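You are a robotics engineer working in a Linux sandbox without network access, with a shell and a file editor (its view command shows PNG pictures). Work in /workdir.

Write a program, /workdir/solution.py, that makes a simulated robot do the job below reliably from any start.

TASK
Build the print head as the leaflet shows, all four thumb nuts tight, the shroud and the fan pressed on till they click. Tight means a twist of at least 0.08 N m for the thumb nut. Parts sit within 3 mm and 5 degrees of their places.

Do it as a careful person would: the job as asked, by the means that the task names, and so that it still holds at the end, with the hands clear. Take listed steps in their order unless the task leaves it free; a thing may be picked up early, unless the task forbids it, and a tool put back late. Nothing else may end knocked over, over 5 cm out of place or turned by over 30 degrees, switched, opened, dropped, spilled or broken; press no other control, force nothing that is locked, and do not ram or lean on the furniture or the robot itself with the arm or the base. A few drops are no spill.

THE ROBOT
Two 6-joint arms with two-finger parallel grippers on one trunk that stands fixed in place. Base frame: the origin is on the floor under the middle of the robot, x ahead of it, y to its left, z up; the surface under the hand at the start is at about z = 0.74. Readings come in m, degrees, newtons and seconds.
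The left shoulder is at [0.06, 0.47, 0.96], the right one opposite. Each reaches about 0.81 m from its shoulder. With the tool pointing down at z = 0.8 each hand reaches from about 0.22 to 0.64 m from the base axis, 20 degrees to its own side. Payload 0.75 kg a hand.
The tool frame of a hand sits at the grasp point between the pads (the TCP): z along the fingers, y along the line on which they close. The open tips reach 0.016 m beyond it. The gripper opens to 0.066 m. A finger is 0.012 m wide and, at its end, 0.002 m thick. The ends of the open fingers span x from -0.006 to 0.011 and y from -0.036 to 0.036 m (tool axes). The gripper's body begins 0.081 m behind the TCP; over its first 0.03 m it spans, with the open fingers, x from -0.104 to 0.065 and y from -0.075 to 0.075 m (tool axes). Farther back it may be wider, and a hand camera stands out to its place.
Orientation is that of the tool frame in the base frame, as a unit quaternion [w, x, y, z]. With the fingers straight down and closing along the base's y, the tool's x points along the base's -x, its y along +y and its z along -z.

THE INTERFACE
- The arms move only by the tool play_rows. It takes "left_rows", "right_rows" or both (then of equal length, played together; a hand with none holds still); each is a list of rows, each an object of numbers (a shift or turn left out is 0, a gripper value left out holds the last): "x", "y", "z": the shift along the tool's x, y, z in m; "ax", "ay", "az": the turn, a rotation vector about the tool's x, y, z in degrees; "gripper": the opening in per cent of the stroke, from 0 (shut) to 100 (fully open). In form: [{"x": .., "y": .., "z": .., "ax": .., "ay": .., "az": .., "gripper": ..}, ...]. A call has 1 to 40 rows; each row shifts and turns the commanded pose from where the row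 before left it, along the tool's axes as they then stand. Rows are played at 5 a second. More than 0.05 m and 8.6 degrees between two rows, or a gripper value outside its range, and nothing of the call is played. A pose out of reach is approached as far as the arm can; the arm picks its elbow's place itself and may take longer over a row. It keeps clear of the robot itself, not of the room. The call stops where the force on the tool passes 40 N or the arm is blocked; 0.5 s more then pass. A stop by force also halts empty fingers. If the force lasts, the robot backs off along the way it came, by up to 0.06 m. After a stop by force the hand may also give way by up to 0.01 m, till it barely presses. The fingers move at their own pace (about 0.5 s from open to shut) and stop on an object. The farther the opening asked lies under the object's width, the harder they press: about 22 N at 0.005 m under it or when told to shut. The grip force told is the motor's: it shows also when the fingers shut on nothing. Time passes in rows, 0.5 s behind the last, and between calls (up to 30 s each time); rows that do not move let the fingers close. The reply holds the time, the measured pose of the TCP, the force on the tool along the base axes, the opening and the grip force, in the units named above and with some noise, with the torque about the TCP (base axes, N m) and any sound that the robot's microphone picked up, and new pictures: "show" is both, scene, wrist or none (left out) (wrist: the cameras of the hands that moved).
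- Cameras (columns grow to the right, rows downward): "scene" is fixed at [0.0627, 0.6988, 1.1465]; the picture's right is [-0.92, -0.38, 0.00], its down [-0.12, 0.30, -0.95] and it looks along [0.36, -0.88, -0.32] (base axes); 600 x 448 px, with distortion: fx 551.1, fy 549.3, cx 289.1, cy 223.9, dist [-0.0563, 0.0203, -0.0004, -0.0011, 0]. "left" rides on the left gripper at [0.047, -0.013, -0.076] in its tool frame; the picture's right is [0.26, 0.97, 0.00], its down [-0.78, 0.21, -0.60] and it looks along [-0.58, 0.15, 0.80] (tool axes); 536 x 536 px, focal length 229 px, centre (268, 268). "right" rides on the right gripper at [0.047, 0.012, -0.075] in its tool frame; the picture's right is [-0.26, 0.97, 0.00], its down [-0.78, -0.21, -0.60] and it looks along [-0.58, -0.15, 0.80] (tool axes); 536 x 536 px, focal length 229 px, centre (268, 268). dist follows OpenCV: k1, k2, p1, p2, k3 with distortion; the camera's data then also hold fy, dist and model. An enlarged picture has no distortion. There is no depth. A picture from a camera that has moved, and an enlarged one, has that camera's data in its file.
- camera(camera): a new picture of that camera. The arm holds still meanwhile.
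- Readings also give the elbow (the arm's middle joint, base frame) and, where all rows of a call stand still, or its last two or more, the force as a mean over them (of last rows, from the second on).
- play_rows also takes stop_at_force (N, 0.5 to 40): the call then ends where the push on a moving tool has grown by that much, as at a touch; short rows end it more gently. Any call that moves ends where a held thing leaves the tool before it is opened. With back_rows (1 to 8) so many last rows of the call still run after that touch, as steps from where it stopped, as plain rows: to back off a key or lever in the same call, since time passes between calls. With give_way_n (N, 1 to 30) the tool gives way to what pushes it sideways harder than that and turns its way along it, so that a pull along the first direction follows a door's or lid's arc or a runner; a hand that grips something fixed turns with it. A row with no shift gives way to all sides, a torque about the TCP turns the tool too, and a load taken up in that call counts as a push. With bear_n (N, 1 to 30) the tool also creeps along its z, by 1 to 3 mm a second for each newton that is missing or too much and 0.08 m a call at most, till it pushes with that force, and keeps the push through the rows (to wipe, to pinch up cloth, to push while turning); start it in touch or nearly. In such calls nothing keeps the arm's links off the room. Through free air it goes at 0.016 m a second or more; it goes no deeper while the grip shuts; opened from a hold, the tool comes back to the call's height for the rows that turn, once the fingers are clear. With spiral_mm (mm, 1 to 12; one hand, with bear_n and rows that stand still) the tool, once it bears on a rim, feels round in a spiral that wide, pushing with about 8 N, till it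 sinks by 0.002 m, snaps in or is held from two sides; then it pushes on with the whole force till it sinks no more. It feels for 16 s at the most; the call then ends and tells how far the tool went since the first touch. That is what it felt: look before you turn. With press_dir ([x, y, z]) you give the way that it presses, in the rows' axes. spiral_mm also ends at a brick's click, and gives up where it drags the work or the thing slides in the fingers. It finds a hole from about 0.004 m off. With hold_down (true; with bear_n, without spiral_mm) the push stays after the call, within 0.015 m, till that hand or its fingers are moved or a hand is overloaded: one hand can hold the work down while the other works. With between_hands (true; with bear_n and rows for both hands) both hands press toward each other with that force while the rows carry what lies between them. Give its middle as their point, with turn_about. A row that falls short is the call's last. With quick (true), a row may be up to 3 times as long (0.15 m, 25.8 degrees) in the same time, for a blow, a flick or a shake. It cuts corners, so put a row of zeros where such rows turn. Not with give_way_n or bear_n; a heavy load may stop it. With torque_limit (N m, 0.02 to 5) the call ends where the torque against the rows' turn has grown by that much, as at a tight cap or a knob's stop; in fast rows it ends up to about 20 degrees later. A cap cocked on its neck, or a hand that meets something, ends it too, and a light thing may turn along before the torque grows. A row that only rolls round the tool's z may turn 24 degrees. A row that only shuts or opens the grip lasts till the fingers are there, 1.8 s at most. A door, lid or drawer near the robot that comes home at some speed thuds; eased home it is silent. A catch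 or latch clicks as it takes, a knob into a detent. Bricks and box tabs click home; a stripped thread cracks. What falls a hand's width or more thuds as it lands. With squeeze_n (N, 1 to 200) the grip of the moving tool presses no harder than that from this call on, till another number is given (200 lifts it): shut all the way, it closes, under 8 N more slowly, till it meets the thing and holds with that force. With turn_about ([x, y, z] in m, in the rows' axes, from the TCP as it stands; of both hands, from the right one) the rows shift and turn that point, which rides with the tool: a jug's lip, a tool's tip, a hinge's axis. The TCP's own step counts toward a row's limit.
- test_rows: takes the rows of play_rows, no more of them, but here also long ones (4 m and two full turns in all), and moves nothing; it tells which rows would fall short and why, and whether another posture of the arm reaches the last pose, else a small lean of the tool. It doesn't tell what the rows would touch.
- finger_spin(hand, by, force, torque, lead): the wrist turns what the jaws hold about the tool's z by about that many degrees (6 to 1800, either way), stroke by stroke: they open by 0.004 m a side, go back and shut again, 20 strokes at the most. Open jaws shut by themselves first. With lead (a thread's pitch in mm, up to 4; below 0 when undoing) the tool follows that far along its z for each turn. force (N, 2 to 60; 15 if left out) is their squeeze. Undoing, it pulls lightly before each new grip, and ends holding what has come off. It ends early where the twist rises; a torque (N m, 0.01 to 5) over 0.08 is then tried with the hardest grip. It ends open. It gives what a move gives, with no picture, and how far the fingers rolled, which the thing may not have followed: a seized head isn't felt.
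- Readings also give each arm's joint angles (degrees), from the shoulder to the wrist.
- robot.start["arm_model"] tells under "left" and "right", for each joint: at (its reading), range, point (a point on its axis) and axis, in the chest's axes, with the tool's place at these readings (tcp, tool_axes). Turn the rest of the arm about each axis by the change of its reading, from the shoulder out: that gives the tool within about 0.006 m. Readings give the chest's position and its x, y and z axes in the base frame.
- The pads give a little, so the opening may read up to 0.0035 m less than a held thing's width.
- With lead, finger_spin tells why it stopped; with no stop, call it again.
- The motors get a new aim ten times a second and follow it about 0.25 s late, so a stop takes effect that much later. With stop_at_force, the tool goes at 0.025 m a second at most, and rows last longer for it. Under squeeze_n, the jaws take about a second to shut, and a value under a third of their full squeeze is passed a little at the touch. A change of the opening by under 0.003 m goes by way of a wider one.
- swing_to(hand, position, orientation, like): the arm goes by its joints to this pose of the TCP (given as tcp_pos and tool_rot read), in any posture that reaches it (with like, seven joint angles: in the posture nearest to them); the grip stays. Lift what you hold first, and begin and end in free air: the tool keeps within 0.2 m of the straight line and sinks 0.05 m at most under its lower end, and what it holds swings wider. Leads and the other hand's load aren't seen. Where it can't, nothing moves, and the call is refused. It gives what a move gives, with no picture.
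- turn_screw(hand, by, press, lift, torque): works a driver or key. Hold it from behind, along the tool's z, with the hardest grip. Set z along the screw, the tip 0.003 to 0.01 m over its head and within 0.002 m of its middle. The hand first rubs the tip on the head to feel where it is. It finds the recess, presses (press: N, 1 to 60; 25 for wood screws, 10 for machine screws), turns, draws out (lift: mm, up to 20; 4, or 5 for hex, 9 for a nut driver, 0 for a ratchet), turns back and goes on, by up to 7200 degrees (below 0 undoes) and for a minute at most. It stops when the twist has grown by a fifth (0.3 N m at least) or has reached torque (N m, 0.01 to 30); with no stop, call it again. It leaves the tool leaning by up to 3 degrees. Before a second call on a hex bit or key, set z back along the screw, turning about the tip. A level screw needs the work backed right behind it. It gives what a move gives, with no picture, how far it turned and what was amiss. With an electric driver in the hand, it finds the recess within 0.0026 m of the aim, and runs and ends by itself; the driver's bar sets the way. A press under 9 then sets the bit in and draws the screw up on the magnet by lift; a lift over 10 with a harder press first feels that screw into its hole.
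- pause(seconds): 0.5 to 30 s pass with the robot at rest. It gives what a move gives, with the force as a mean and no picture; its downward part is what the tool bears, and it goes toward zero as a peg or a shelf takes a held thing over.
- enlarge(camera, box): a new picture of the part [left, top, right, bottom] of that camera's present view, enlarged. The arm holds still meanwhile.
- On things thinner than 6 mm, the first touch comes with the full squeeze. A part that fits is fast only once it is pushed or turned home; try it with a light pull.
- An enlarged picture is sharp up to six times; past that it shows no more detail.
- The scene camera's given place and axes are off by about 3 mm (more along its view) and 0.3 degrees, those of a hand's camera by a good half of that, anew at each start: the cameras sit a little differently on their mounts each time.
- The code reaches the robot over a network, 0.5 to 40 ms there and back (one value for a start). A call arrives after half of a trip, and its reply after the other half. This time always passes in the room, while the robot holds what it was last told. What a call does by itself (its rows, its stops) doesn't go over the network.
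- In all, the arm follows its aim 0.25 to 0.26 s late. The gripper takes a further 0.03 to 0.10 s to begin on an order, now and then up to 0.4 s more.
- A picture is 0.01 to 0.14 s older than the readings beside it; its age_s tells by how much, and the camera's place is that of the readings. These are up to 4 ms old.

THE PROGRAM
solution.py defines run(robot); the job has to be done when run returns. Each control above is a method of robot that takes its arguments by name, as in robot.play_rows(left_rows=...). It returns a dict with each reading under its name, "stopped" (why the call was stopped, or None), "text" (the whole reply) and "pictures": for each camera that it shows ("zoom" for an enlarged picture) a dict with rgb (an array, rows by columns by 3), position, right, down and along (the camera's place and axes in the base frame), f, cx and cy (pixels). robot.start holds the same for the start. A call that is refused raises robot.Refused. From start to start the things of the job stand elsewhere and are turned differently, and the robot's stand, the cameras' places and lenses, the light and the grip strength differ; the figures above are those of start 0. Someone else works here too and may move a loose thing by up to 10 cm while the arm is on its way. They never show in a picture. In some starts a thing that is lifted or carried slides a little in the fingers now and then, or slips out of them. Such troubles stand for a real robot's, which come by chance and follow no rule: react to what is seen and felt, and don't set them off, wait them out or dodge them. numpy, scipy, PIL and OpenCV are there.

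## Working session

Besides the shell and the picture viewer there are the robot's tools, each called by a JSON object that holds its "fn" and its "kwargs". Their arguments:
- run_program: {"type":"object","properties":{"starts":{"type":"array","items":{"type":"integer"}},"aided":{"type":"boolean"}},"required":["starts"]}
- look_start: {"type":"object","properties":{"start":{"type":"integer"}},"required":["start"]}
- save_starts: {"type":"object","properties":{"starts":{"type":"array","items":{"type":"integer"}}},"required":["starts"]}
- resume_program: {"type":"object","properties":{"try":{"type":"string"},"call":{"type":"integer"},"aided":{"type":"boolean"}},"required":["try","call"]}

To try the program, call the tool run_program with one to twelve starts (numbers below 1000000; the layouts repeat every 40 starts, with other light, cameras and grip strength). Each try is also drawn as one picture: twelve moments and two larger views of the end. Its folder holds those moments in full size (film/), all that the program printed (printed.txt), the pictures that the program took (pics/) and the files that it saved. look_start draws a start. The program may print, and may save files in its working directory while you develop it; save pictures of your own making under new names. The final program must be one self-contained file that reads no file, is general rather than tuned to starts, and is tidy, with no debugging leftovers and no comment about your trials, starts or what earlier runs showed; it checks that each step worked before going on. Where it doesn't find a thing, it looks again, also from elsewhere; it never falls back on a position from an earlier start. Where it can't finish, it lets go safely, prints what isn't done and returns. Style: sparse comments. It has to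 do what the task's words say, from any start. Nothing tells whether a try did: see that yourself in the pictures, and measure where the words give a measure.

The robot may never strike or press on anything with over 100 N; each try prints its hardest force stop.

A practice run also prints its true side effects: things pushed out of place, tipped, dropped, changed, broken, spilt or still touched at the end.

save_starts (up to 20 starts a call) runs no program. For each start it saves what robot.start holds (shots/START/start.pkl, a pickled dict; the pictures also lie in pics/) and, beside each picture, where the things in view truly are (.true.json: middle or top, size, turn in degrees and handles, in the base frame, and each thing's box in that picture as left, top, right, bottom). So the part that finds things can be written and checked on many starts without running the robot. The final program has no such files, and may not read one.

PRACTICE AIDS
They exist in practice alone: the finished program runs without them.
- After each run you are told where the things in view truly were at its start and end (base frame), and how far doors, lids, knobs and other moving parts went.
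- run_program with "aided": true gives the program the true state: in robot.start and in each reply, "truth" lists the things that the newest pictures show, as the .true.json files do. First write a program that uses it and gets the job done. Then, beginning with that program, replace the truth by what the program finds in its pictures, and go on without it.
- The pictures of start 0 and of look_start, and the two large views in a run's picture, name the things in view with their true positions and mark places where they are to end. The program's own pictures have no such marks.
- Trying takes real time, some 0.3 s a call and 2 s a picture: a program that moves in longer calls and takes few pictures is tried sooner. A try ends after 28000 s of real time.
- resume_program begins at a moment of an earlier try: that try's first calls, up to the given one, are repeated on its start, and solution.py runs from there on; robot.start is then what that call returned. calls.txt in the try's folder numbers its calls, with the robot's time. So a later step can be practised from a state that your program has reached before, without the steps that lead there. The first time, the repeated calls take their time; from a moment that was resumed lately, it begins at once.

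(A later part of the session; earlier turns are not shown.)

```bash
cd /workdir; cat src/shape.py src/models.py src/see.py
```

```text
import cv2
from scipy.spatial import ConvexHull


class Shape:
    """Convex solids (mm) with points along their edges, for matching against pictures."""

    def __init__(self, step=1.5):
        self.step, self.solids, self.rows, self.colours = step, [], [], []

    def line(self, a, b, n1, n2, sharp=True, weight=1.0):
        length = np.linalg.norm(b - a)
        count = max(1, round(length / self.step))
        for t in (np.arange(count) + 0.5) / count:
            self.rows.append(np.r_[a + t * (b - a), (b - a) / length, n1, n2, sharp, weight, len(self.solids)])

    def solid(self, corners, weight=1.0, inner=1.0):
        corners = np.array(corners, float)
        hull = ConvexHull(corners)
        planes, face = np.unique(hull.equations.round(4) + 0.0, axis=0, return_inverse=True)
        face = face.ravel()
        for i, others in enumerate(hull.neighbors if weight else []):
            for k, j in enumerate(others):
                n1, n2 = planes[face[i], :3], planes[face[j], :3]
                if i < j and n1 @ n2 < 0.9995:
                    a, b = corners[np.delete(hull.simplices[i], k)]
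                    self.line(a, b, n1, n2, inner * (n1 @ n2 < 0.85), weight)
        centre = corners.mean(0)
        self.solids.append((planes, centre, np.linalg.norm(corners - centre, axis=1).max(), corners[hull.vertices]))

    def prism(self, outline, z0, z1, **kw):
        self.solid([(x, y, z) for x, y in outline for z in (z0, z1)], **kw)

    def box(self, x0, x1, y0, y1, z0, z1, **kw):
        self.prism([(x0, y0), (x1, y0), (x1, y1), (x0, y1)], z0, z1, **kw)

    def lathe(self, profile, at=(0, 0), sides=24, axis='z', **kw):
        pts = np.array([(*p, h) for r, h in profile for p in circle(r, at, sides)])
        self.solid(pts if axis == 'z' else pts[:, [0, 2, 1]], **kw)

    def mark(self, outline, z, weight=1.0):
        pts = np.array([(x, y, z) for x, y in outline], float)
        up = np.array([0, 0, 1.0])
        for a, b in zip(pts, np.roll(pts, 1, 0)):
            self.line(a, b, up, up, True, weight)
            for row in self.rows[-max(1, round(np.linalg.norm(b - a) / self.step)):]:
                row[-1] = -1

    def done(self):
        rows = np.array(self.rows)
        for k, (planes, *_) in enumerate(self.solids):
            depth = (rows[:, :3] @ planes[:, :3].T + planes[:, 3]).max(1)
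            rows = rows[(depth > 0.05) | (rows[:, -1] == k) | (rows[:, -1] < 0)]
        self.pts, self.dirs, self.n1, self.n2 = rows[:, :3] / 1000, rows[:, 3:6], rows[:, 6:9], rows[:, 9:12]
        self.sharp, self.weight = rows[:, 12], rows[:, 13]
        self.solids = [(p * [1, 1, 1, 0.001], c / 1000, r / 1000, v / 1000) for p, c, r, v in self.solids]
        return self.measured()

    @staticmethod
    def joined(pieces):
        s = Shape()
        s.pts = np.vstack([apply(T, p.pts) for p, T in pieces])
        s.dirs, s.n1, s.n2 = (np.vstack([getattr(p, k) @ T[:3, :3].T for p, T in pieces]) for k in ('dirs', 'n1', 'n2'))
        s.sharp, s.weight = (np.concatenate([getattr(p, k) for p, _ in pieces]) for k in ('sharp', 'weight'))
        s.solids = [(planes @ inv(T), apply(T, c), r, apply(T, v)) for p, T in pieces for planes, c, r, v in p.solids]
        s.colours = [(name, apply(T, np.array(at) / 1000) * 1000) for p, T in pieces for name, at in p.colours]
        return s.measured()

    def measured(self):
        self.corners = np.vstack([s[3] for s in self.solids])
        self.centre = (self.corners.min(0) + self.corners.max(0)) / 2
        self.radius = np.linalg.norm(self.corners - self.centre, axis=1).max()
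        return self

    def hides(self, eye, pts, margin=0.0):
        """Which of the points lie behind this shape, seen from the eye (both in its frame)."""
        hidden = np.zeros(len(pts), bool)
        rays = pts - eye
        length = np.linalg.norm(rays, axis=1)
        rays = rays / length[:, None]
        for planes, centre, radius, _ in self.solids:
            c = centre - eye
            near = np.flatnonzero(~hidden & (c @ c - (rays @ c) ** 2 < (radius + abs(margin)) ** 2))
            if len(near):
                slope = rays[near] @ planes[:, :3].T
                with np.errstate(divide='ignore', invalid='ignore'):
                    t = (margin - planes[:, 3] - planes[:, :3] @ eye) / slope
                enter = np.where(slope < 0, t, 0).max(1)
                leave = np.where(slope > 0, t, np.inf).min(1)
                hidden[near] = enter < np.minimum(leave, length[near] - max(2 * margin, 0))
        return hidden

    def distance(self, pts, within=0.02):
        """A lower bound of the distance from the nearest of the points to this shape."""
        least = within
        for planes, centre, radius, _ in self.solids:
            near = pts[((pts - centre) ** 2).sum(1) < (radius + within) ** 2]
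            if len(near):
                least = min(least, (near @ planes[:, :3].T + planes[:, 3]).max(1).min())
        return least


def clearance(a, Ta, b, Tb, within=0.02):
    M = inv(Ta) @ Tb
    if np.linalg.norm(apply(M, b.centre) - a.centre) > a.radius + b.radius + within:
        return within
    return min(a.distance(apply(M, b.pts), within), b.distance(apply(inv(M), a.pts), within))


def circle(r, at=(0, 0), sides=24):
    a = np.arange(sides) * 2 * np.pi / sides
    r = r * (1 + (np.pi / sides) ** 2 / 2 * (sides > 8))
    return np.c_[at[0] + r * np.cos(a), at[1] + r * np.sin(a)]


def rounded(x0, x1, y0, y1, r):
    out = []
    for k, (x, y) in enumerate([(x1 - r, y1 - r), (x0 + r, y1 - r), (x0 + r, y0 + r), (x1 - r, y0 + r)]):
        a = (k + np.linspace(0, 1, 5)) * np.pi / 2
        out += list(np.c_[x + r * np.cos(a), y + r * np.sin(a)])
    return out


POSTS = np.array([(-40, 30), (40, 30), (-40, -30), (40, -30)])
DECK, POST_TOP = 6, 41


def plate_shape():
    s = Shape(2.5)
    s.prism(rounded(-54, 54, -44, 44, 5.9), DECK - 1.8, DECK, inner=0.3)
    s.box(-16, 16, 34.3, 42.8, DECK, DECK + 8.9)
    for at in POSTS:
        s.lathe([(2.5, DECK), (2.5, POST_TOP - 1.5), (1.4, POST_TOP)], at, 12, inner=0)
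        s.mark(circle(1.4, at, 8), POST_TOP, 0.4)
    s.colours = [('dark', [(x, y, DECK) for x in (-45, -20, 0, 20, 45) for y in (-35, -12, 12)]),
                 ('red', [(x, 39, DECK + 8.9) for x in (-10, 0, 10)])]
    return s


def round_shape():
    s = Shape(1.5)
    s.lathe([(5.5, 0), (6, 0.5), (6, 8.5)], inner=0)
    s.mark(circle(5.5), 9)
    s.mark(circle(3.3), 9, 0.8)
    s.mark(circle(2.8), 8.5, 0.4)
    s.colours = [('grey', [(*p, 9) for p in circle(4.4, sides=8)])]
    return s


def hex_shape():
    s = Shape(1.5)
    s.lathe([(6.9, 0), (6.9, 9)], sides=6)
    s.mark(circle(3), 9, 0.7)
    s.colours = [('brass', [(*p, 9) for p in circle(4.5, sides=8)])]
    return s


def wheel_shape():
    s = Shape(2)
    s.lathe([(9.9, 0), (12, 1.9), (12, 8.1), (9.9, 10)], inner=0)
    s.mark(circle(8.05), 10)
    s.mark(circle(3.3), 10, 0.5)
    s.colours = [('dark', [(*p, 9.5) for p in circle(10.2, sides=8)]), ('grey', [(*p, 10) for p in circle(5.6, sides=8)])]
    return s


def nut_shape():
    s = Shape(2)
    s.lathe([(9.7, 0), (9.7, 10)], weight=0.6)
    s.mark(circle(4.3), 10, 1.5)
    s.colours = [('blue', [(*p, 10) for p in circle(7, sides=8)])]
    return s


def mount_shape():
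    s = Shape(2.5)
    s.prism(rounded(-52, 52, 20, 40, 3), 4, 8, inner=0.4)
    s.prism(rounded(-52, 52, -40, -20, 3), 4, 8, inner=0.4)
    s.box(-23, 23, -22, 22, 4, 8, inner=0.4)
    for at in POSTS:
        s.lathe([(5, 0), (5, 4)], at, 8, weight=0)
        s.mark(circle(2.8, at, 16), 8)
    rail = [(11.3, 8), (14.9, 8), (11.3, 16.3), (14.9, 16.3), (12.3, 18), (13.9, 18)]
    for k in (-1, 1):
        s.solid([(k * x, y, z) for y in (-8, 19.2) for x, z in rail], weight=0.3, inner=0.5)
        s.solid([(k * x, y, z) for z, d in ((8, 0), (23.3, 0), (25.7, 1.2))
                 for x in (6.3 + d, 17) for y in (23.6 + d, 28.8 - d)], weight=0.4)
    s.box(-6.3, 6.3, 23.6, 28.8, 8, 13, weight=0)
    s.colours = [('orange', [(x, y, 8) for x in (-48, -28, 0, 28, 48) for y in (-34, -25, 35)] + [(19, 0, 8), (-19, 0, 8)])]
    return s


def hotend_shape():
    s = Shape(2)
    s.box(-11, 11, -10.8, 15, 0, 22, inner=0.3, weight=0.6)
    s.solid([(x * (10 - 0.8 * (i != 0)), -20.75 + y * (6.25 - 0.8 * (i != 1)), 11 + z * (7.5 - 0.8 * (i != 2)))
             for x in (-1, 1) for y in (-1, 1) for z in (-1, 1) for i in range(3)], inner=0)
    for r0, r1, y0, y1, weight, inner in [(0.5, 2.6, -34, -31.2, 0.5, 0), (3.8, 3.8, -31.2, -27, 0.5, 0), (8, 8, 15, 20.2, 0.5, 0.3),
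                                          (6, 6, 20.2, 26.2, 0.5, 0), (8, 8, 26.2, 30, 0.7, 0.3), (3.2, 3.2, 30, 34, 1, 0)]:
        s.lathe([(r0, y0), (r1, y1)], (0, 11), 16, 'y', weight=weight, inner=inner)
    s.colours = [('red', [(x, y, 18.5) for x in (-6, 0, 6) for y in (-23, -19)]),
                 ('grey', [(x, y, 22) for x in (-6, 0, 6) for y in (-6, 2, 10)])]
    return s


def shroud_shape():
    s = Shape(2.5)
    s.box(-23, 23, -23, 23, 23, 26, inner=0.5)
    s.mark(circle(14, sides=32), 26)
    for k in (-1, 1):
        s.box(k * 15, k * 20, -23, 23, 0, 23, inner=0.4)
        for j in (-1, 1):
            s.box(k * 20.6, k * 23, j * 12.3, j * 23, 26, 31, inner=0.3)
            s.box(k * 12.3, k * 23, j * 20.6, j * 23, 26, 31, inner=0.3)
    s.colours = [('teal', [(*p, 26) for p in circle(18, sides=12)])]
    return s


def fan_shape():
    s = Shape(2.5)
    s.prism(rounded(-20, 20, -20, 20, 3), 0, 10, inner=0.4)
    s.mark(circle(9, sides=32), 10)
    s.mark(circle(18.4, sides=32), 10, 0.3)
    for k in (-1, 1):
        for j in (-1, 1):
            s.mark(circle(1.6, (16 * k, 16 * j), 10), 10, 0.3)
    s.colours = [('dark', [(*p, 10) for p in circle(16, sides=12)]), ('light', [(*p, 10) for p in circle(5, sides=6)])]
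    return s


def finger_shape(k):
    s = Shape(2)
    tip = [(x, y, 16) for x in (-1.3, 8.5) for y in (0.2, 2.3)]
    root = [(21.4, 4.8, -40), (-19.7, 4.8, -40), (21.1, 22, -40), (-18, 22, -40)]
    s.solid([(x, k * y, z) for x, y, z in tip + root], inner=0)
    bow = [(21, -40), (29, -47), (31.5, -54), (30, -61), (24, -68), (21, -95), (-26, -95), (-26, -57), (-19, -40)]
    s.solid([(x, k * y, z) for x, z in bow for y in (4.5 - (z + 40) * 0.08, 25)], weight=0)
    return s


def palm_shape():
    s = Shape(8)
    s.box(-30, 30, -75, 75, -200, -81)
    s.box(25, 65, -28, 28, -111, -66)
    s.box(-112, -25, -28, 28, -165, -81)
    return s


SHAPES = {name: s.done() for name, s in {
    'plate': plate_shape(), 'round': round_shape(), 'hex': hex_shape(),
    'wheel': wheel_shape(), 'nut': nut_shape(), 'mount': mount_shape(), 'hotend': hotend_shape(),
    'shroud': shroud_shape(), 'fan': fan_shape(), 'finger+': finger_shape(1), 'finger-': finger_shape(-1),
    'palm': palm_shape()}.items()}


def woodiness(rgb):
    r, g, b = np.moveaxis(rgb.astype(np.float32) + 1, -1, 0)
    return (r > 60) & (r < 252) & (g / r > 0.66) & (g / r < 0.97) & (b / g > 0.5) & (b / g < 0.88)


class View:
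    """One picture, with the camera's pose T in the frame that bodies are given in."""

    def __init__(self, pic, T, wood=None):
        self.rgb, self.T, self.maps = pic['rgb'], T, {}
        self.f, self.c = pic['f'], np.array([pic['cx'], pic['cy']]) - 0.5
        self.size = np.array(self.rgb.shape[1::-1])
        small = self.rgb[::4, ::4]
        mask = woodiness(small)
        if wood is None:
            wood = np.median(small[mask], axis=0) if mask.sum() > 200 else np.array([170.0, 140, 100])
        level = np.median(small[mask][:, 1]) if mask.sum() > 500 else wood[1]
        self.wood = wood * level / wood[1]
        self.norm = cv2.GaussianBlur(self.rgb.astype(np.float32), (0, 0), 0.7) / self.wood.astype(np.float32)
        self.feature = cv2.transform(self.norm, np.float32([[0.25, 0.3, 0.15], [1.3, -1.3, 0], [0, 0.8, -0.8]]))

    @property
    def bare(self):
        r, g, b = np.moveaxis(self.norm + 1e-3, -1, 0)
        return (g > 0.35) & (g < 1.5) & (np.abs(r / g - 1) < 0.11) & (np.abs(b / g - 1) < 0.15)

    def project(self, pts):
        c = (pts - self.T[:3, 3]) @ self.T[:3, :3]
        return c[..., :2] / np.maximum(c[..., 2:], 1e-4) * self.f + self.c, c

    def ray(self, uv):
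        uv = np.asarray(uv, float)
        return np.concatenate([(uv - self.c) / self.f, np.ones(uv.shape[:-1] + (1,))], -1) @ self.T[:3, :3].T

    def on_plane(self, uv, z):
        d = self.ray(uv)
        return self.T[:3, 3] + d * (z - self.T[2, 3]) / d[..., 2:]

    def sample(self, image, uv):
        uv = uv.astype(np.float32)
        return cv2.remap(image, uv[..., 0], uv[..., 1], cv2.INTER_LINEAR, borderMode=cv2.BORDER_REPLICATE)

    def open_to(self, pts, blockers, border=3):
        uv, c = self.project(pts)
        ok = (c[:, 2] > 0.02) & (uv > border).all(1) & (uv < self.size - 1 - border).all(1)
        for shape, T, margin in blockers:
            if ok.any():
                Ti = inv(T)
                ok[ok] = ~shape.hides(apply(Ti, self.T[:3, 3]), apply(Ti, pts[ok]), margin)
        return ok

    def edges(self, shape, T, blockers=(), limit=400):
        """The edge points of a shape that show in this picture, with their weights."""
        eye = apply(inv(T), self.T[:3, 3])
        look = eye - shape.pts
        f1, f2 = (look * shape.n1).sum(1) > 0, (look * shape.n2).sum(1) > 0
        weight = shape.weight * np.where(f1 != f2, 1, shape.sharp * f1)
        idx = np.flatnonzero(weight > 0)
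        idx = idx[self.open_to(apply(T, shape.pts[idx]), [(shape, T, -0.00012), *blockers])]
        if len(idx) > limit:
            idx = idx[np.linspace(0, len(idx) - 1, limit).astype(int)]
        return idx, weight[idx]

    def normals(self, shape, T, idx):
        pts = apply(T, shape.pts[idx])
        uv, c = self.project(pts)
        t = self.project(pts + shape.dirs[idx] @ T[:3, :3].T * 1e-4)[0] - uv
        t /= np.linalg.norm(t, axis=1)[:, None] + 1e-12
        return pts, uv, c, np.c_[-t[:, 1], t[:, 0]]

    def nearest_edge(self, uv, n, reach):
        """Offset along each normal to the likeliest edge, and its strength."""
        k = int(np.ceil(reach)) + 2
        d = np.arange(-k, k + 1)
        line = uv[:, None] + d[None, :, None] * n[:, None]
        side = (n[:, ::-1] * [1, -1])[:, None]
        a, b, c = (self.sample(self.feature, line + s * side) for s in (-1, 0, 1))
        mean = (a + b + c) / 3
        g = np.linalg.norm(mean[:, 2:] - mean[:, :-2], axis=2) / 2
        along = np.linalg.norm(c - a, axis=2)[:, 2:-2] / 2
        mid = g[:, 1:-1]
        peak = (mid >= g[:, :-2]) & (mid > g[:, 2:]) & (mid > along)
        score = peak * mid / (mid + 0.06) * np.exp(-(d[2:-2] / reach) ** 2)
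        j, i = score.argmax(1), np.arange(len(uv))
        lo, top, hi = g[i, j], g[i, j + 1], g[i, j + 2]
        shift = np.clip(0.5 * (lo - hi) / np.minimum(lo - 2 * top + hi, -1e-9), -0.5, 0.5)
        return d[2:-2][j] + shift, top * peak[i, j]

    def responses(self, blur):
        if blur in self.maps:
            return self.maps[blur]
        gx, gy = (cv2.Sobel(self.feature, cv2.CV_32F, *d, ksize=3) / 8 for d in ((1, 0), (0, 1)))
        xx, xy, yy = (gx * gx).sum(2), (gx * gy).sum(2), (gy * gy).sum(2)
        total = xx + yy
        strength = total / (total + 0.025 ** 2) / (total + 1e-9)
        maps = []
        for a in np.arange(8) * np.pi / 8:
            fit = np.maximum((xx - yy) * np.float32(np.cos(2 * a)) + 2 * xy * np.float32(np.sin(2 * a)), 0) * strength
            maps.append(cv2.GaussianBlur(fit, (0, 0), blur))
        self.maps[blur] = np.array(maps)
        return self.maps[blur]


def search(view, shape, poses, reach, blockers=(), blur=1.0):
    """Slide each pose over the picture by up to reach pixels; gives (score, pose index, pixel shift), best first."""
    maps = np.pad(view.responses(blur), ((0, 0), (reach, reach), (reach, reach)))
    found = []
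    for k, T in enumerate(poses):
        idx, w = view.edges(shape, T, blockers, 140)
        if len(idx) < 10:
            continue
        _, uv, _, n = view.normals(shape, T, idx)
        bins = np.round(np.arctan2(n[:, 1], n[:, 0]) * 8 / np.pi).astype(int) % 8
        total = np.zeros((2 * reach + 1,) * 2, np.float32)
        for (u, v), b, wi in zip(np.round(uv).astype(int), bins, w):
            total += np.float32(wi) * maps[b, v:v + 2 * reach + 1, u:u + 2 * reach + 1]
        _, best, _, at = cv2.minMaxLoc(total)
        found.append((best / w.sum(), k, np.array(at) - reach))
    return sorted(found, key=lambda f: -f[0])


class Body:
    """A shape at a pose, with the covariance of that pose (shift and turn about its origin)."""

    def __init__(self, shape, T, cov, blockers=()):
        self.shape, self.T, self.prior, self.blockers = shape, T.copy(), T.copy(), blockers
        self.root = np.linalg.cholesky(cov + 1e-12 * np.eye(6))
        self.score, self.count = 0.0, 0


def spread(sigma, T=np.eye(4)):
    B = np.kron(np.eye(2), T[:3, :3]) * sigma
    return B @ B.T


def edge_terms(view, shape, T, idx, weight, reach):
    """Residuals (px), their weights, and their slopes for a shift and a turn of the shape about its origin."""
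    pts, uv, c, n = view.normals(shape, T, idx)
    offset, strength = view.nearest_edge(uv, n, reach)
    g = np.c_[n, -(n * c[:, :2]).sum(1) / c[:, 2]] * view.f / c[:, 2:] @ view.T[:3, :3].T
    w = weight * strength ** 2 / (strength ** 2 + 0.02 ** 2)
    return offset, w, np.c_[g, np.cross(pts - T[:3, 3], g)]


def refine(view, body, reaches=(5, 4, 3, 2, 2)):
    """Fit a body to the picture's edges; body.score is the share of them that is found."""
    for step, reach in enumerate(reaches):
        if step in (0, 2):
            idx, weight = view.edges(body.shape, body.T, body.blockers)
        body.count = len(idx)
        if len(idx) < 8:
            body.score = 0.0
            return body
        r, w, slopes = edge_terms(view, body.shape, body.T, idx, weight, reach)
        J, pull = slopes @ body.root, np.linalg.solve(body.root, gap(body.prior, body.T))
        x = np.zeros(6)
        for scale in (reach, reach / 2, reach / 3):
            robust = w / (1 + ((r - J @ x) / scale) ** 2) ** 2
            x = np.linalg.solve(J.T @ (J * robust[:, None]) + np.eye(6), J.T @ (robust * r) + pull)
        d = body.root @ x
        body.T = frame(body.T[:3, 3] + d[:3], rot(d[3:]) @ body.T[:3, :3])
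        r = r - J @ x
    body.score = float((w * np.exp(-(r / (1 + view.f / 900)) ** 2)).sum() / weight.sum())
    body.info, body.pull = slopes.T @ (slopes * robust[:, None]), slopes.T @ (robust * r)
    body.surprise = float((np.linalg.solve(body.root, gap(body.T, body.prior)) ** 2).sum())
    return body


def locate(view, shape, T, cov, blockers=(), turns=(0,)):
    """The best fit of a shape near the pose T."""
    centre = apply(T, shape.centre)
    uv, c = view.project(centre)
    sway = np.sqrt(np.linalg.eigvalsh(cov[:3, :3])[-1]) * view.f / max(c[2], 0.05)
    starts = [T]
    if sway > 1.2 or len(turns) > 1:
        poses = [T @ frame(R=rot([0, 0, a])) for a in turns]
        found = search(view, shape, poses, int(np.clip(3 * sway + 2, 4, 60)), blockers, 1 + view.f / 900)
        for _, k, shift in found[:3]:
            starts.append(frame(view.ray(uv + shift) * c[2] + view.T[:3, 3] - centre) @ poses[k])
    fits = []
    for start in starts:
        body = Body(shape, T, cov, blockers)
        body.T = start
        fits.append(refine(view, body))
    return max(fits, key=lambda b: b.score and b.score - 0.003 * b.surprise)
```

```bash
cd /workdir; cat src/plan.py src/bench.py src/handle.py
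```

```text
PAD = np.array([0.0035, 0, 0.012])
TIPS = np.array([(x, 0, 0.016) for x in (-0.0013, 0.0085)])
PASS = {'plate': 0.42, 'mount': 0.45, 'hotend': 0.35, 'shroud': 0.45, 'fan': 0.45, 'wheel': 0.5, 'nut': 0.5, 'round': 0.45, 'hex': 0.45}
ROUND = ('round', 'wheel', 'nut')
ANY = range(0, 360, 15)
# Where the fingers may close on each kind: place (mm), headings (degrees), width and height of the tips (mm).
GRIPS = {
    'round': [((0, 0), ANY, 12, 1.5)],
    'hex': [((0, 0), range(0, 360, 60), 12, 1.5)],
    'wheel': [((0, 0), ANY, 24, 2)],
    'nut': [((0, 0), ANY, 19.4, 3.5)],
    'mount': [((0, 4), (90, 270), 29.8, 10)],
    'hotend': [((0, 2), (90, 270), 22, 12)],
    'shroud': [((0, 0), range(0, 360, 90), 46, 19)],
    'fan': [((0, 0), range(0, 360, 90), 40, 3)],
    'plate': [(at, ANY, 5, DECK + 8) for at in POSTS],
}
TURNS = {'round': ANY, 'hex': ANY, 'wheel': ANY, 'nut': ANY, 'mount': [0], 'hotend': [0], 'shroud': [0, 180], 'fan': range(0, 360, 90)}
STEEPEST = {'round': 20, 'hex': 20, 'wheel': 20, 'nut': 0, 'mount': 20, 'hotend': 20, 'shroud': 10, 'fan': 10}


class Grasp:
    """A pose of the hand in a part's frame."""

    def __init__(self, kind, at, yaw, width, height, tilt):
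        R = rot([0, 0, np.radians(yaw)]) @ rot([0, -np.radians(tilt), 0]) @ DOWN
        pad = R @ (PAD - [0.003 * (kind == 'nut' and not tilt), 0, 0])
        self.T = frame([at[0] / 1000 - pad[0], at[1] / 1000 - pad[1], height / 1000 - (TIPS @ R[2]).min()], R)
        self.width, self.tilt = width / 1000, tilt
        self.opening = min(self.width + 0.018, STROKE)
        self.cost = (tilt / 15) ** 2 + 0.3 * (tilt != 0)


def grasps(kind, steepest):
    tilts = [t for t in (0, 10, -10, 20, -20, 30, -30, 38, 45) if abs(t) <= steepest]
    return [Grasp(kind, at, yaw, width, height, tilt) for at, yaws, width, height in GRIPS[kind] for yaw in yaws for tilt in tilts]


def strain(arm, T):
    """A quick measure of how awkward poses are for an arm."""
    out = T[..., :3, 3] - T[..., :3, 2] * arm.chain.hand - arm.shoulder
    length = np.linalg.norm(out, axis=-1)
    spare = arm.chain.stretch - length
    x, y = -T[..., 0, 0], -T[..., 1, 0]
    roll = np.arctan2(out[..., 0] * y - out[..., 1] * x, out[..., 0] * x + out[..., 1] * y)
    return np.where((spare > 0.012) & (length > 0.27), 0.04 / np.maximum(spare, 0.01) + 0.12 * roll ** 2, np.inf)


def workable(bench, arm, T, width, part, cache):
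    """The added cost of a pose once reach and neighbours are checked; infinite where it won't do."""
    key = (arm.side, round(width, 4), *np.round(T[:3] + 1e-7, 4).ravel())
    if key not in cache:
        cache[key] = np.inf
        if all(arm.solve(shifted(T, UP * z), 0.006) is not None for z in (0, 0.045)):
            room = bench.room(shifted(T, UP * 0.003), width, part)
            if room > 0.002:
                cache[key] = 0.012 / room - 1
    return cache[key]


def plan_move(bench, part, seats, steepest, cache, worth=None, limit=np.inf):
    """The best (cost, arm, grasp, seat) that takes a part to one of the seats; worth adds a cost by the hand's poses there."""
    options, source, choices = [], part.T, grasps(part.kind, steepest)
    for arm in bench.arms:
        for grasp in choices:
            first = grasp.cost + strain(arm, source @ grasp.T) + 0.15 * arm.parked
            if first < limit:
                ends = seats @ grasp.T
                costs = first + strain(arm, ends) + (worth(ends) if worth else 0)
                options += [(costs[i], arm, grasp, seats[i]) for i in np.argsort(costs)[:12] if costs[i] < limit]
    best = None
    for cost, arm, grasp, seat in sorted(options, key=lambda o: o[0]):
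        if cost >= limit:
            break
        cost += workable(bench, arm, source @ grasp.T, grasp.opening, part, cache)
        if cost < limit:
            cost += workable(bench, arm, seat @ grasp.T, grasp.width + 0.008, part, cache)
        if cost < limit and min(clearance(shape, F, part.shape, np.eye(4)) for shape, F in
                                hand_parts(grasp.T, grasp.opening) + [(SHAPES['palm'], grasp.T)]) > 0.002:
            limit, best = cost, (cost, arm, grasp, seat)
    return best


def upright(arm, points, height):
    """The strain of a hand that points straight down over these places."""
    poses = np.tile(np.eye(4), (len(points), 1, 1))
    out = points[:, :2] - arm.shoulder[:2]
    poses[:, :2, 0], poses[:, 2, 2] = -out, -1
    poses[:, :2, 3], poses[:, 2, 3] = points[:, :2], TABLE + height
    return strain(arm, poses)


def outline(part, T):
    return cv2.convexHull(apply(T, part.shape.corners)[:, :2].astype(np.float32))[:, 0]


def apart(hull, points):
    """How far points lie outside a convex outline, at the least."""
    side = np.roll(hull, -1, 0) - hull
    normal = side[:, ::-1] * [1, -1] / (np.linalg.norm(side, axis=1)[:, None] + 1e-12)
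    return (points @ normal.T - (normal * hull).sum(1)).max(1)


def plate_places(bench):
    """Places for the plate where the hands reach its posts well, each with the parts in its way; best first."""
    plate, places = bench.plate, []
    others = [(p, outline(p, p.T)) for p in bench.lying(plate)]
    poses = [frame([x, y, TABLE]) @ turned(heading(plate.T) + a) for x in np.arange(0.28, 0.47, 0.01)
             for y in np.arange(-0.2, 0.201, 0.0125) for a in np.radians([0, -22, 22])]
    for T in [plate.T] + poses:
        points = apply(T, np.c_[np.vstack([POSTS, [0, 0]]), np.zeros(5)] / 1000)
        costs = np.array([upright(arm, points, 0.09) for arm in bench.arms])
        cost = costs.min(0).sum() + 0.5 * np.minimum(costs.max(0), 3).sum() + 1.5 * (not np.allclose(T, plate.T))
        hull = outline(plate, T)
        if cost < np.inf and bench.table.holds(hull, 0.012):
            gaps = [(p, min(apart(hull, edge).min(), apart(edge, hull).min())) for p, edge in others]
            blocking = [p for p, d in gaps if d < 0.014]
            cost += sum(0.7 + 20 * p.shape.radius for p in blocking) + sum(0.3 for _, d in gaps if 0.014 <= d < 0.03)
            places.append((cost, T, blocking))
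    return sorted(places, key=lambda o: o[0])


def plan_relay(bench, part, arms, keep_free=None):
    """A move that lays a part down clear of the rest, where one of these arms reaches it well."""
    points = np.array([(x, y, TABLE) for x in np.arange(0.2, 0.6, 0.0125) for y in np.arange(-0.36, 0.361, 0.0125)])
    span = np.linalg.norm(part.shape.corners[:, :2], axis=1).max()
    hulls = [outline(p, p.T) for p in bench.lying(part)] + ([] if keep_free is None else [keep_free])
    free = np.min([apart(hull, points[:, :2]) for hull in hulls] + [bench.table.margin(points) + 0.006], axis=0) - span
    costs = np.min([upright(arm, points, 0.06) for arm in arms], axis=0) * 3 + 2 * np.linalg.norm(points - part.T[:3, 3], axis=1)
    costs = np.where(free > 0.016, costs + 0.03 / np.clip(free, 0.01, 0.04), np.inf)
    turns = np.array([turned(heading(part.T) + a) for a in np.radians(range(0, 360, 20))])
    keep = np.flatnonzero(costs < np.inf)
    if not len(keep):
        return None
    seats = np.concatenate([frame(points[i]) @ turns for i in keep])
    return plan_move(bench, part, seats, 45, {}, lambda _: np.repeat(costs[keep], len(turns)))


class Part:
    """A loose part; it rests on the table unless a hand holds it at the pose grip."""

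    def __init__(self, kind, filt, T, sigma):
        self.kind, self.shape, self.filt = kind, SHAPES[kind], filt
        self.at = filt.add([T[0, 3], T[1, 3], heading(T)], sigma)
        self.grip, self.seen = None, 0.0

    @property
    def T(self):
        x, y, yaw = self.filt.x[self.at]
        return frame([x, y, TABLE], rot([0, 0, yaw]))

    def put(self, T, sigma):
        self.filt.reset(self.at, [T[0, 3], T[1, 3], heading(T)], sigma)


class Table:
    """A map of where bare table top has been seen."""

    CELL, LOW = 0.004, np.array([0.08, -0.56])

    def __init__(self):
        self.bare = np.zeros((190, 280), np.uint8)
        cells = np.indices(self.bare.shape).reshape(2, -1).T
        self.points = np.c_[self.LOW + cells * self.CELL, np.full(len(cells), TABLE)]
        self.depth = None

    def see(self, view, blockers):
        near = np.flatnonzero(np.linalg.norm(self.points - view.T[:3, 3], axis=1) < 2.2 * (view.T[2, 3] - TABLE))
        near = near[view.open_to(self.points[near], blockers)]
        u, v = np.round(view.project(self.points[near])[0]).astype(int).T
        self.bare.flat[near[view.bare[v, u]]] = 1
        self.depth = None

    def cover(self, hull):
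        self.bare.flat[apart(hull, self.points[:, :2]) < 0.016] = 1
        self.depth = None

    def margin(self, points):
        """How far points lie inside the table's known part."""
        if self.depth is None:
            closed = cv2.morphologyEx(self.bare, cv2.MORPH_CLOSE, np.ones((4, 4), np.uint8))
            self.depth = cv2.distanceTransform(closed, cv2.DIST_L2, 5) * self.CELL
        i, j = np.clip(np.round((points[:, :2] - self.LOW) / self.CELL).astype(int), 0, np.array(self.bare.shape) - 1).T
        return self.depth[i, j]

    def holds(self, hull, margin):
        rim = np.vstack([hull + (np.roll(hull, 1, 0) - hull) * t for t in np.arange(0, 1, 0.2)])
        return self.margin(rim).min() >= margin


class Bench:
    """Both arms and what is known of the parts on the table."""

    def __init__(self, robot):
        self.filt = Filter()
        self.arms = [Arm(robot, side, self.filt) for side in ('left', 'right')]
        self.parts, self.plate, self.table = [], None, Table()

    def lying(self, but=None):
        return [p for p in self.parts if p.grip is None and p is not but]

    def sight(self, arm, view, part):
        """Match one part in a picture and learn from it where the part and the hand are."""
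        view.T, T = arm.pose() @ arm.eye, part.T
        uv, c = view.project(apply(T, part.shape.centre))
        size = part.shape.radius * view.f / max(c[2], 0.01)
        if c[2] < 0.02 or size < 4 or (uv < -size).any() or (uv > view.size + size).any():
            return None
        H = -arm.slopes(T[:3, 3])
        H[[0, 1, 5], part.at] = np.eye(3)
        ray = (T[:3, 3] - view.T[:3, 3]) / np.linalg.norm(T[:3, 3] - view.T[:3, 3])
        pixel, span = c[2] / view.f, part.shape.radius
        edge = 0.00008 + 0.25 * pixel
        noise = np.diag([edge ** 2] * 3 + [(edge / span) ** 2] * 3)
        noise[:3, :3] += np.outer(ray, ray) * (edge * c[2] / span) ** 2
        others = [(p.shape, p.T, 0.001) for p in self.lying(part) if np.linalg.norm(p.T[:2, 3] - T[:2, 3]) < 0.15]
        cov = H @ self.filt.P @ H.T
        body = locate(view, part.shape, T, cov + noise / 4, arm.blockers() + others)
        good = body.count >= 16 and body.score > PASS[part.kind] and body.surprise < 30
        dbg.fit(view, part, body, good, T)  #DBG
        if good:
            damp = np.linalg.inv(np.eye(6) + body.info @ noise)
            self.filt.update(H, damp @ body.info, damp @ (body.info @ gap(body.T, T) + body.pull))
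        return good if body.count >= 16 else None

    def look(self, arm, box=None):
        """Take a picture; tells for each part whether it was found (None: out of sight)."""
        view = arm.picture(box)
        found = {part: self.sight(arm, view, part) for part in sorted(self.lying(), key=lambda p: -p.shape.radius)}
        view.T = arm.pose() @ arm.eye
        dbg.view(view, arm)  #DBG
        return view, found

    def fit_grip(self, arm, view, sigma):
        part, T = arm.held, view.T
        view.T = arm.eye
        lever = np.eye(6)
        lever[:3, 3:] = np.cross(np.eye(3), part.grip[:3, 3] - PAD).T
        cov = lever @ spread(sigma) @ lever.T
        body = locate(view, part.shape, part.grip, cov, [(s, F, 0.0006) for s, F in hand_parts(np.eye(4), arm.width)])
        dbg.grip(view, part, body, arm)  #DBG
        view.T = T
        if body.score > PASS[part.kind]:
            part.grip = body.T
        return body.score > PASS[part.kind]

    def room(self, T, width, part=None, within=0.012):
        """The least distance between a hand at this pose and anything on the bench."""
        pieces = hand_parts(T, width) + [(SHAPES['palm'], T)]
        least = min(within, apply(T, SHAPES['palm'].corners)[:, 2].min() - TABLE - 0.005)
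        for other in self.lying(part):
            place = other.T
            for shape, F in pieces:
                least = min(least, clearance(shape, F, other.shape, place, within))
        return least

    def rise(self, arm, T, margin):
        """How far a hand at this pose must rise to pass over what lies there."""
        pieces = hand_parts(T, arm.width) + [(SHAPES['palm'], T)] + ([(arm.held.shape, T @ arm.held.grip)] if arm.held else [])
        pts = np.vstack([apply(F, shape.pts[::3]) for shape, F in pieces])
        need = TABLE - pts[:, 2].min()
        for other in self.lying():
            near = np.linalg.norm(pts[:, :2] - apply(other.T, other.shape.centre)[:2], axis=1) < other.shape.radius + 0.02
            if near.any():
                need = max(need, TABLE + other.shape.corners[:, 2].max() - pts[near, 2].min())
        return need + margin

    def travel(self, arm, goal, grip=None, **kw):
        """Go to a pose, over whatever lies between."""
        for other in self.arms:
            if other is not arm and not other.parked:
                self.park(other)
        return self.swing(arm, goal, grip, **kw)

    def swing(self, arm, goal, grip=None, **kw):
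        end = arm.solve(goal)
        if end is None:
            return False
        start, margin = arm.pose(), 0.014 if arm.held else 0.025
        n = int(max(np.linalg.norm(gap(goal, start)[:3]) / 0.04, np.abs(end - arm.q).max() / 0.13)) + 1
        joints = np.linspace(arm.q, end, n + 1)
        poses = [arm.pose(q) for q in joints]
        level = np.linspace(start[2, 3], goal[2, 3], n + 1)
        need = np.array([T[2, 3] + self.rise(arm, T, margin) for T in poses])
        need = np.max([need, np.r_[need[1:], 0], np.r_[0, need[:-1]]], axis=0)
        if n < 2:
            need[:] = 0
        path = [arm.chain.ik(shifted(arm.chain.fk(q), UP * (z - T[2, 3])), q) for q, T, z in zip(joints, poses, np.maximum(level, need))]
        if need[0] < start[2, 3]:
            path = path[1:]
        if need[-1] > goal[2, 3]:
            path.append(end)
        return arm.follow(path, grip, **kw)

    def park(self, arm):
        self.swing(arm, frame([0.33, 0.4 * arm.sign, TABLE + 0.2], rot([0, 0, -0.25 * arm.sign]) @ DOWN))
        arm.parked = True


SWAY = np.array([0.0015, 0.0003, 0.001, 0.01, 0.04, 0.02])


def pick(bench, arm, part, grasp):
    """Take a part up; False if it isn't where it was seen or the fingers come away empty."""
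    def goal(height=0.0):
        return shifted(part.T @ grasp.T, UP * height)

    bench.filt.loosen(part.at, [0.001, 0.001, 0.02 * (part.kind not in ROUND)])
    bench.travel(arm, goal(0.045), grasp.opening)
    if not bench.look(arm)[1][part]:
        return False
    arm.settle(goal(0.016), PAD, across=0.002, height=0.005, tries=3)
    bench.look(arm)
    arm.move(goal())
    arm.settle(goal(), PAD, across=0.0013, height=0.0015, lean=0.035, tries=4)
    arm.jaws(0)
    dbg.true(part.kind, part.T[:3, 3])  #DBG
    print('    closed', arm.width, arm.miss(goal(), PAD) * MM)  #DBG
    if not grasp.width - 0.0045 < arm.width < grasp.width + 0.002:
        arm.jaws(grasp.opening)
        arm.move(goal(0.03))
        return False
    part.grip = inv(arm.pose()) @ part.T
    part.grip = frame([0, -apply(part.grip, apply(grasp.T, PAD))[1], 0]) @ part.grip
    arm.held = part
    arm.move(shifted(arm.pose(), UP * 0.014), still=0)
    return True


def inspect(bench, arm, sigma=SWAY):
    """A close look at the part in the hand and at what lies behind it."""
    part = arm.held
    view = arm.picture(arm.box_around(apply(part.grip, part.shape.corners), 110))
    good = bench.fit_grip(arm, view, sigma)
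    if part is not bench.plate:
        bench.sight(arm, view, bench.plate)
    dbg.view(view, arm)  #DBG
    return good


def release(bench, arm, width):
    part, T = arm.held, arm.pose() @ arm.held.grip
    arm.jaws(min(width + 0.008, STROKE))
    part.grip, arm.held = None, None
    part.put(T, [0.0015, 0.0015, 0.03 * (part.kind not in ROUND)])


def set_down(bench, arm, seat, width):
    part = arm.held

    def goal(height=0.0):
        return shifted(seat, UP * height) @ inv(part.grip)

    bench.travel(arm, goal(0.015))
    bench.look(arm)
    inspect(bench, arm)
    arm.move(goal(-0.0015))
    print('    down', arm.miss(goal(), PAD) * MM, arm.press)  #DBG
    release(bench, arm, width)
    arm.move(shifted(arm.pose(), UP * 0.04))
    bench.look(arm)
    dbg.true(part.kind, part.T[:3, 3])  #DBG


def insert(bench, arm, seat, lead):
    """Lower the held part to its seat on the plate, which it first meets lead above that."""
    part, plate = arm.held, bench.plate

    def goal(height=0.0):
        return shifted(plate.T @ seat, UP * height) @ inv(part.grip)

    def height():
        return -arm.miss(goal(), part.grip[:3, 3])[2]

    bench.travel(arm, goal(lead + 0.014))
    for attempt in range(6):
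        bench.look(arm)
        inspect(bench, arm)
        arm.settle(goal(lead + 0.0035), part.grip[:3, 3], across=0.0012, height=0.002)
        bench.look(arm)
        arm.settle(goal(lead + 0.003), part.grip[:3, 3], across=0.0006, height=0.0022)
        dbg.true(part.kind, (arm.pose() @ part.grip)[:3, 3])  #DBG
        dbg.true('plate', plate.T[:3, 3])  #DBG
        first = max(lead - 0.007, -0.002)
        arm.move(goal(first), 0.003)
        print('    in', arm.miss(goal(lead), part.grip[:3, 3]) * MM, 'press %.1f' % arm.press, arm.force)  #DBG
        if height() < max(lead - 0.0035, 0.001):
            break
        arm.move(goal(lead + 0.008))
        bench.filt.loosen(plate.at, [0.001, 0.001, 0.015])
    else:
        return False
    if first > 0:
        arm.move(goal(-0.001), 0.007)
        print('    home', arm.miss(goal(), part.grip[:3, 3]) * MM, 'press %.1f' % arm.press, arm.force)  #DBG
    bench.filt.loosen(plate.at, [0.001, 0.001, 0.015])
    bench.look(arm)
    inspect(bench, arm)
    print('    seated', gap(arm.pose() @ part.grip, plate.T @ seat) * MM)  #DBG
    return True
```

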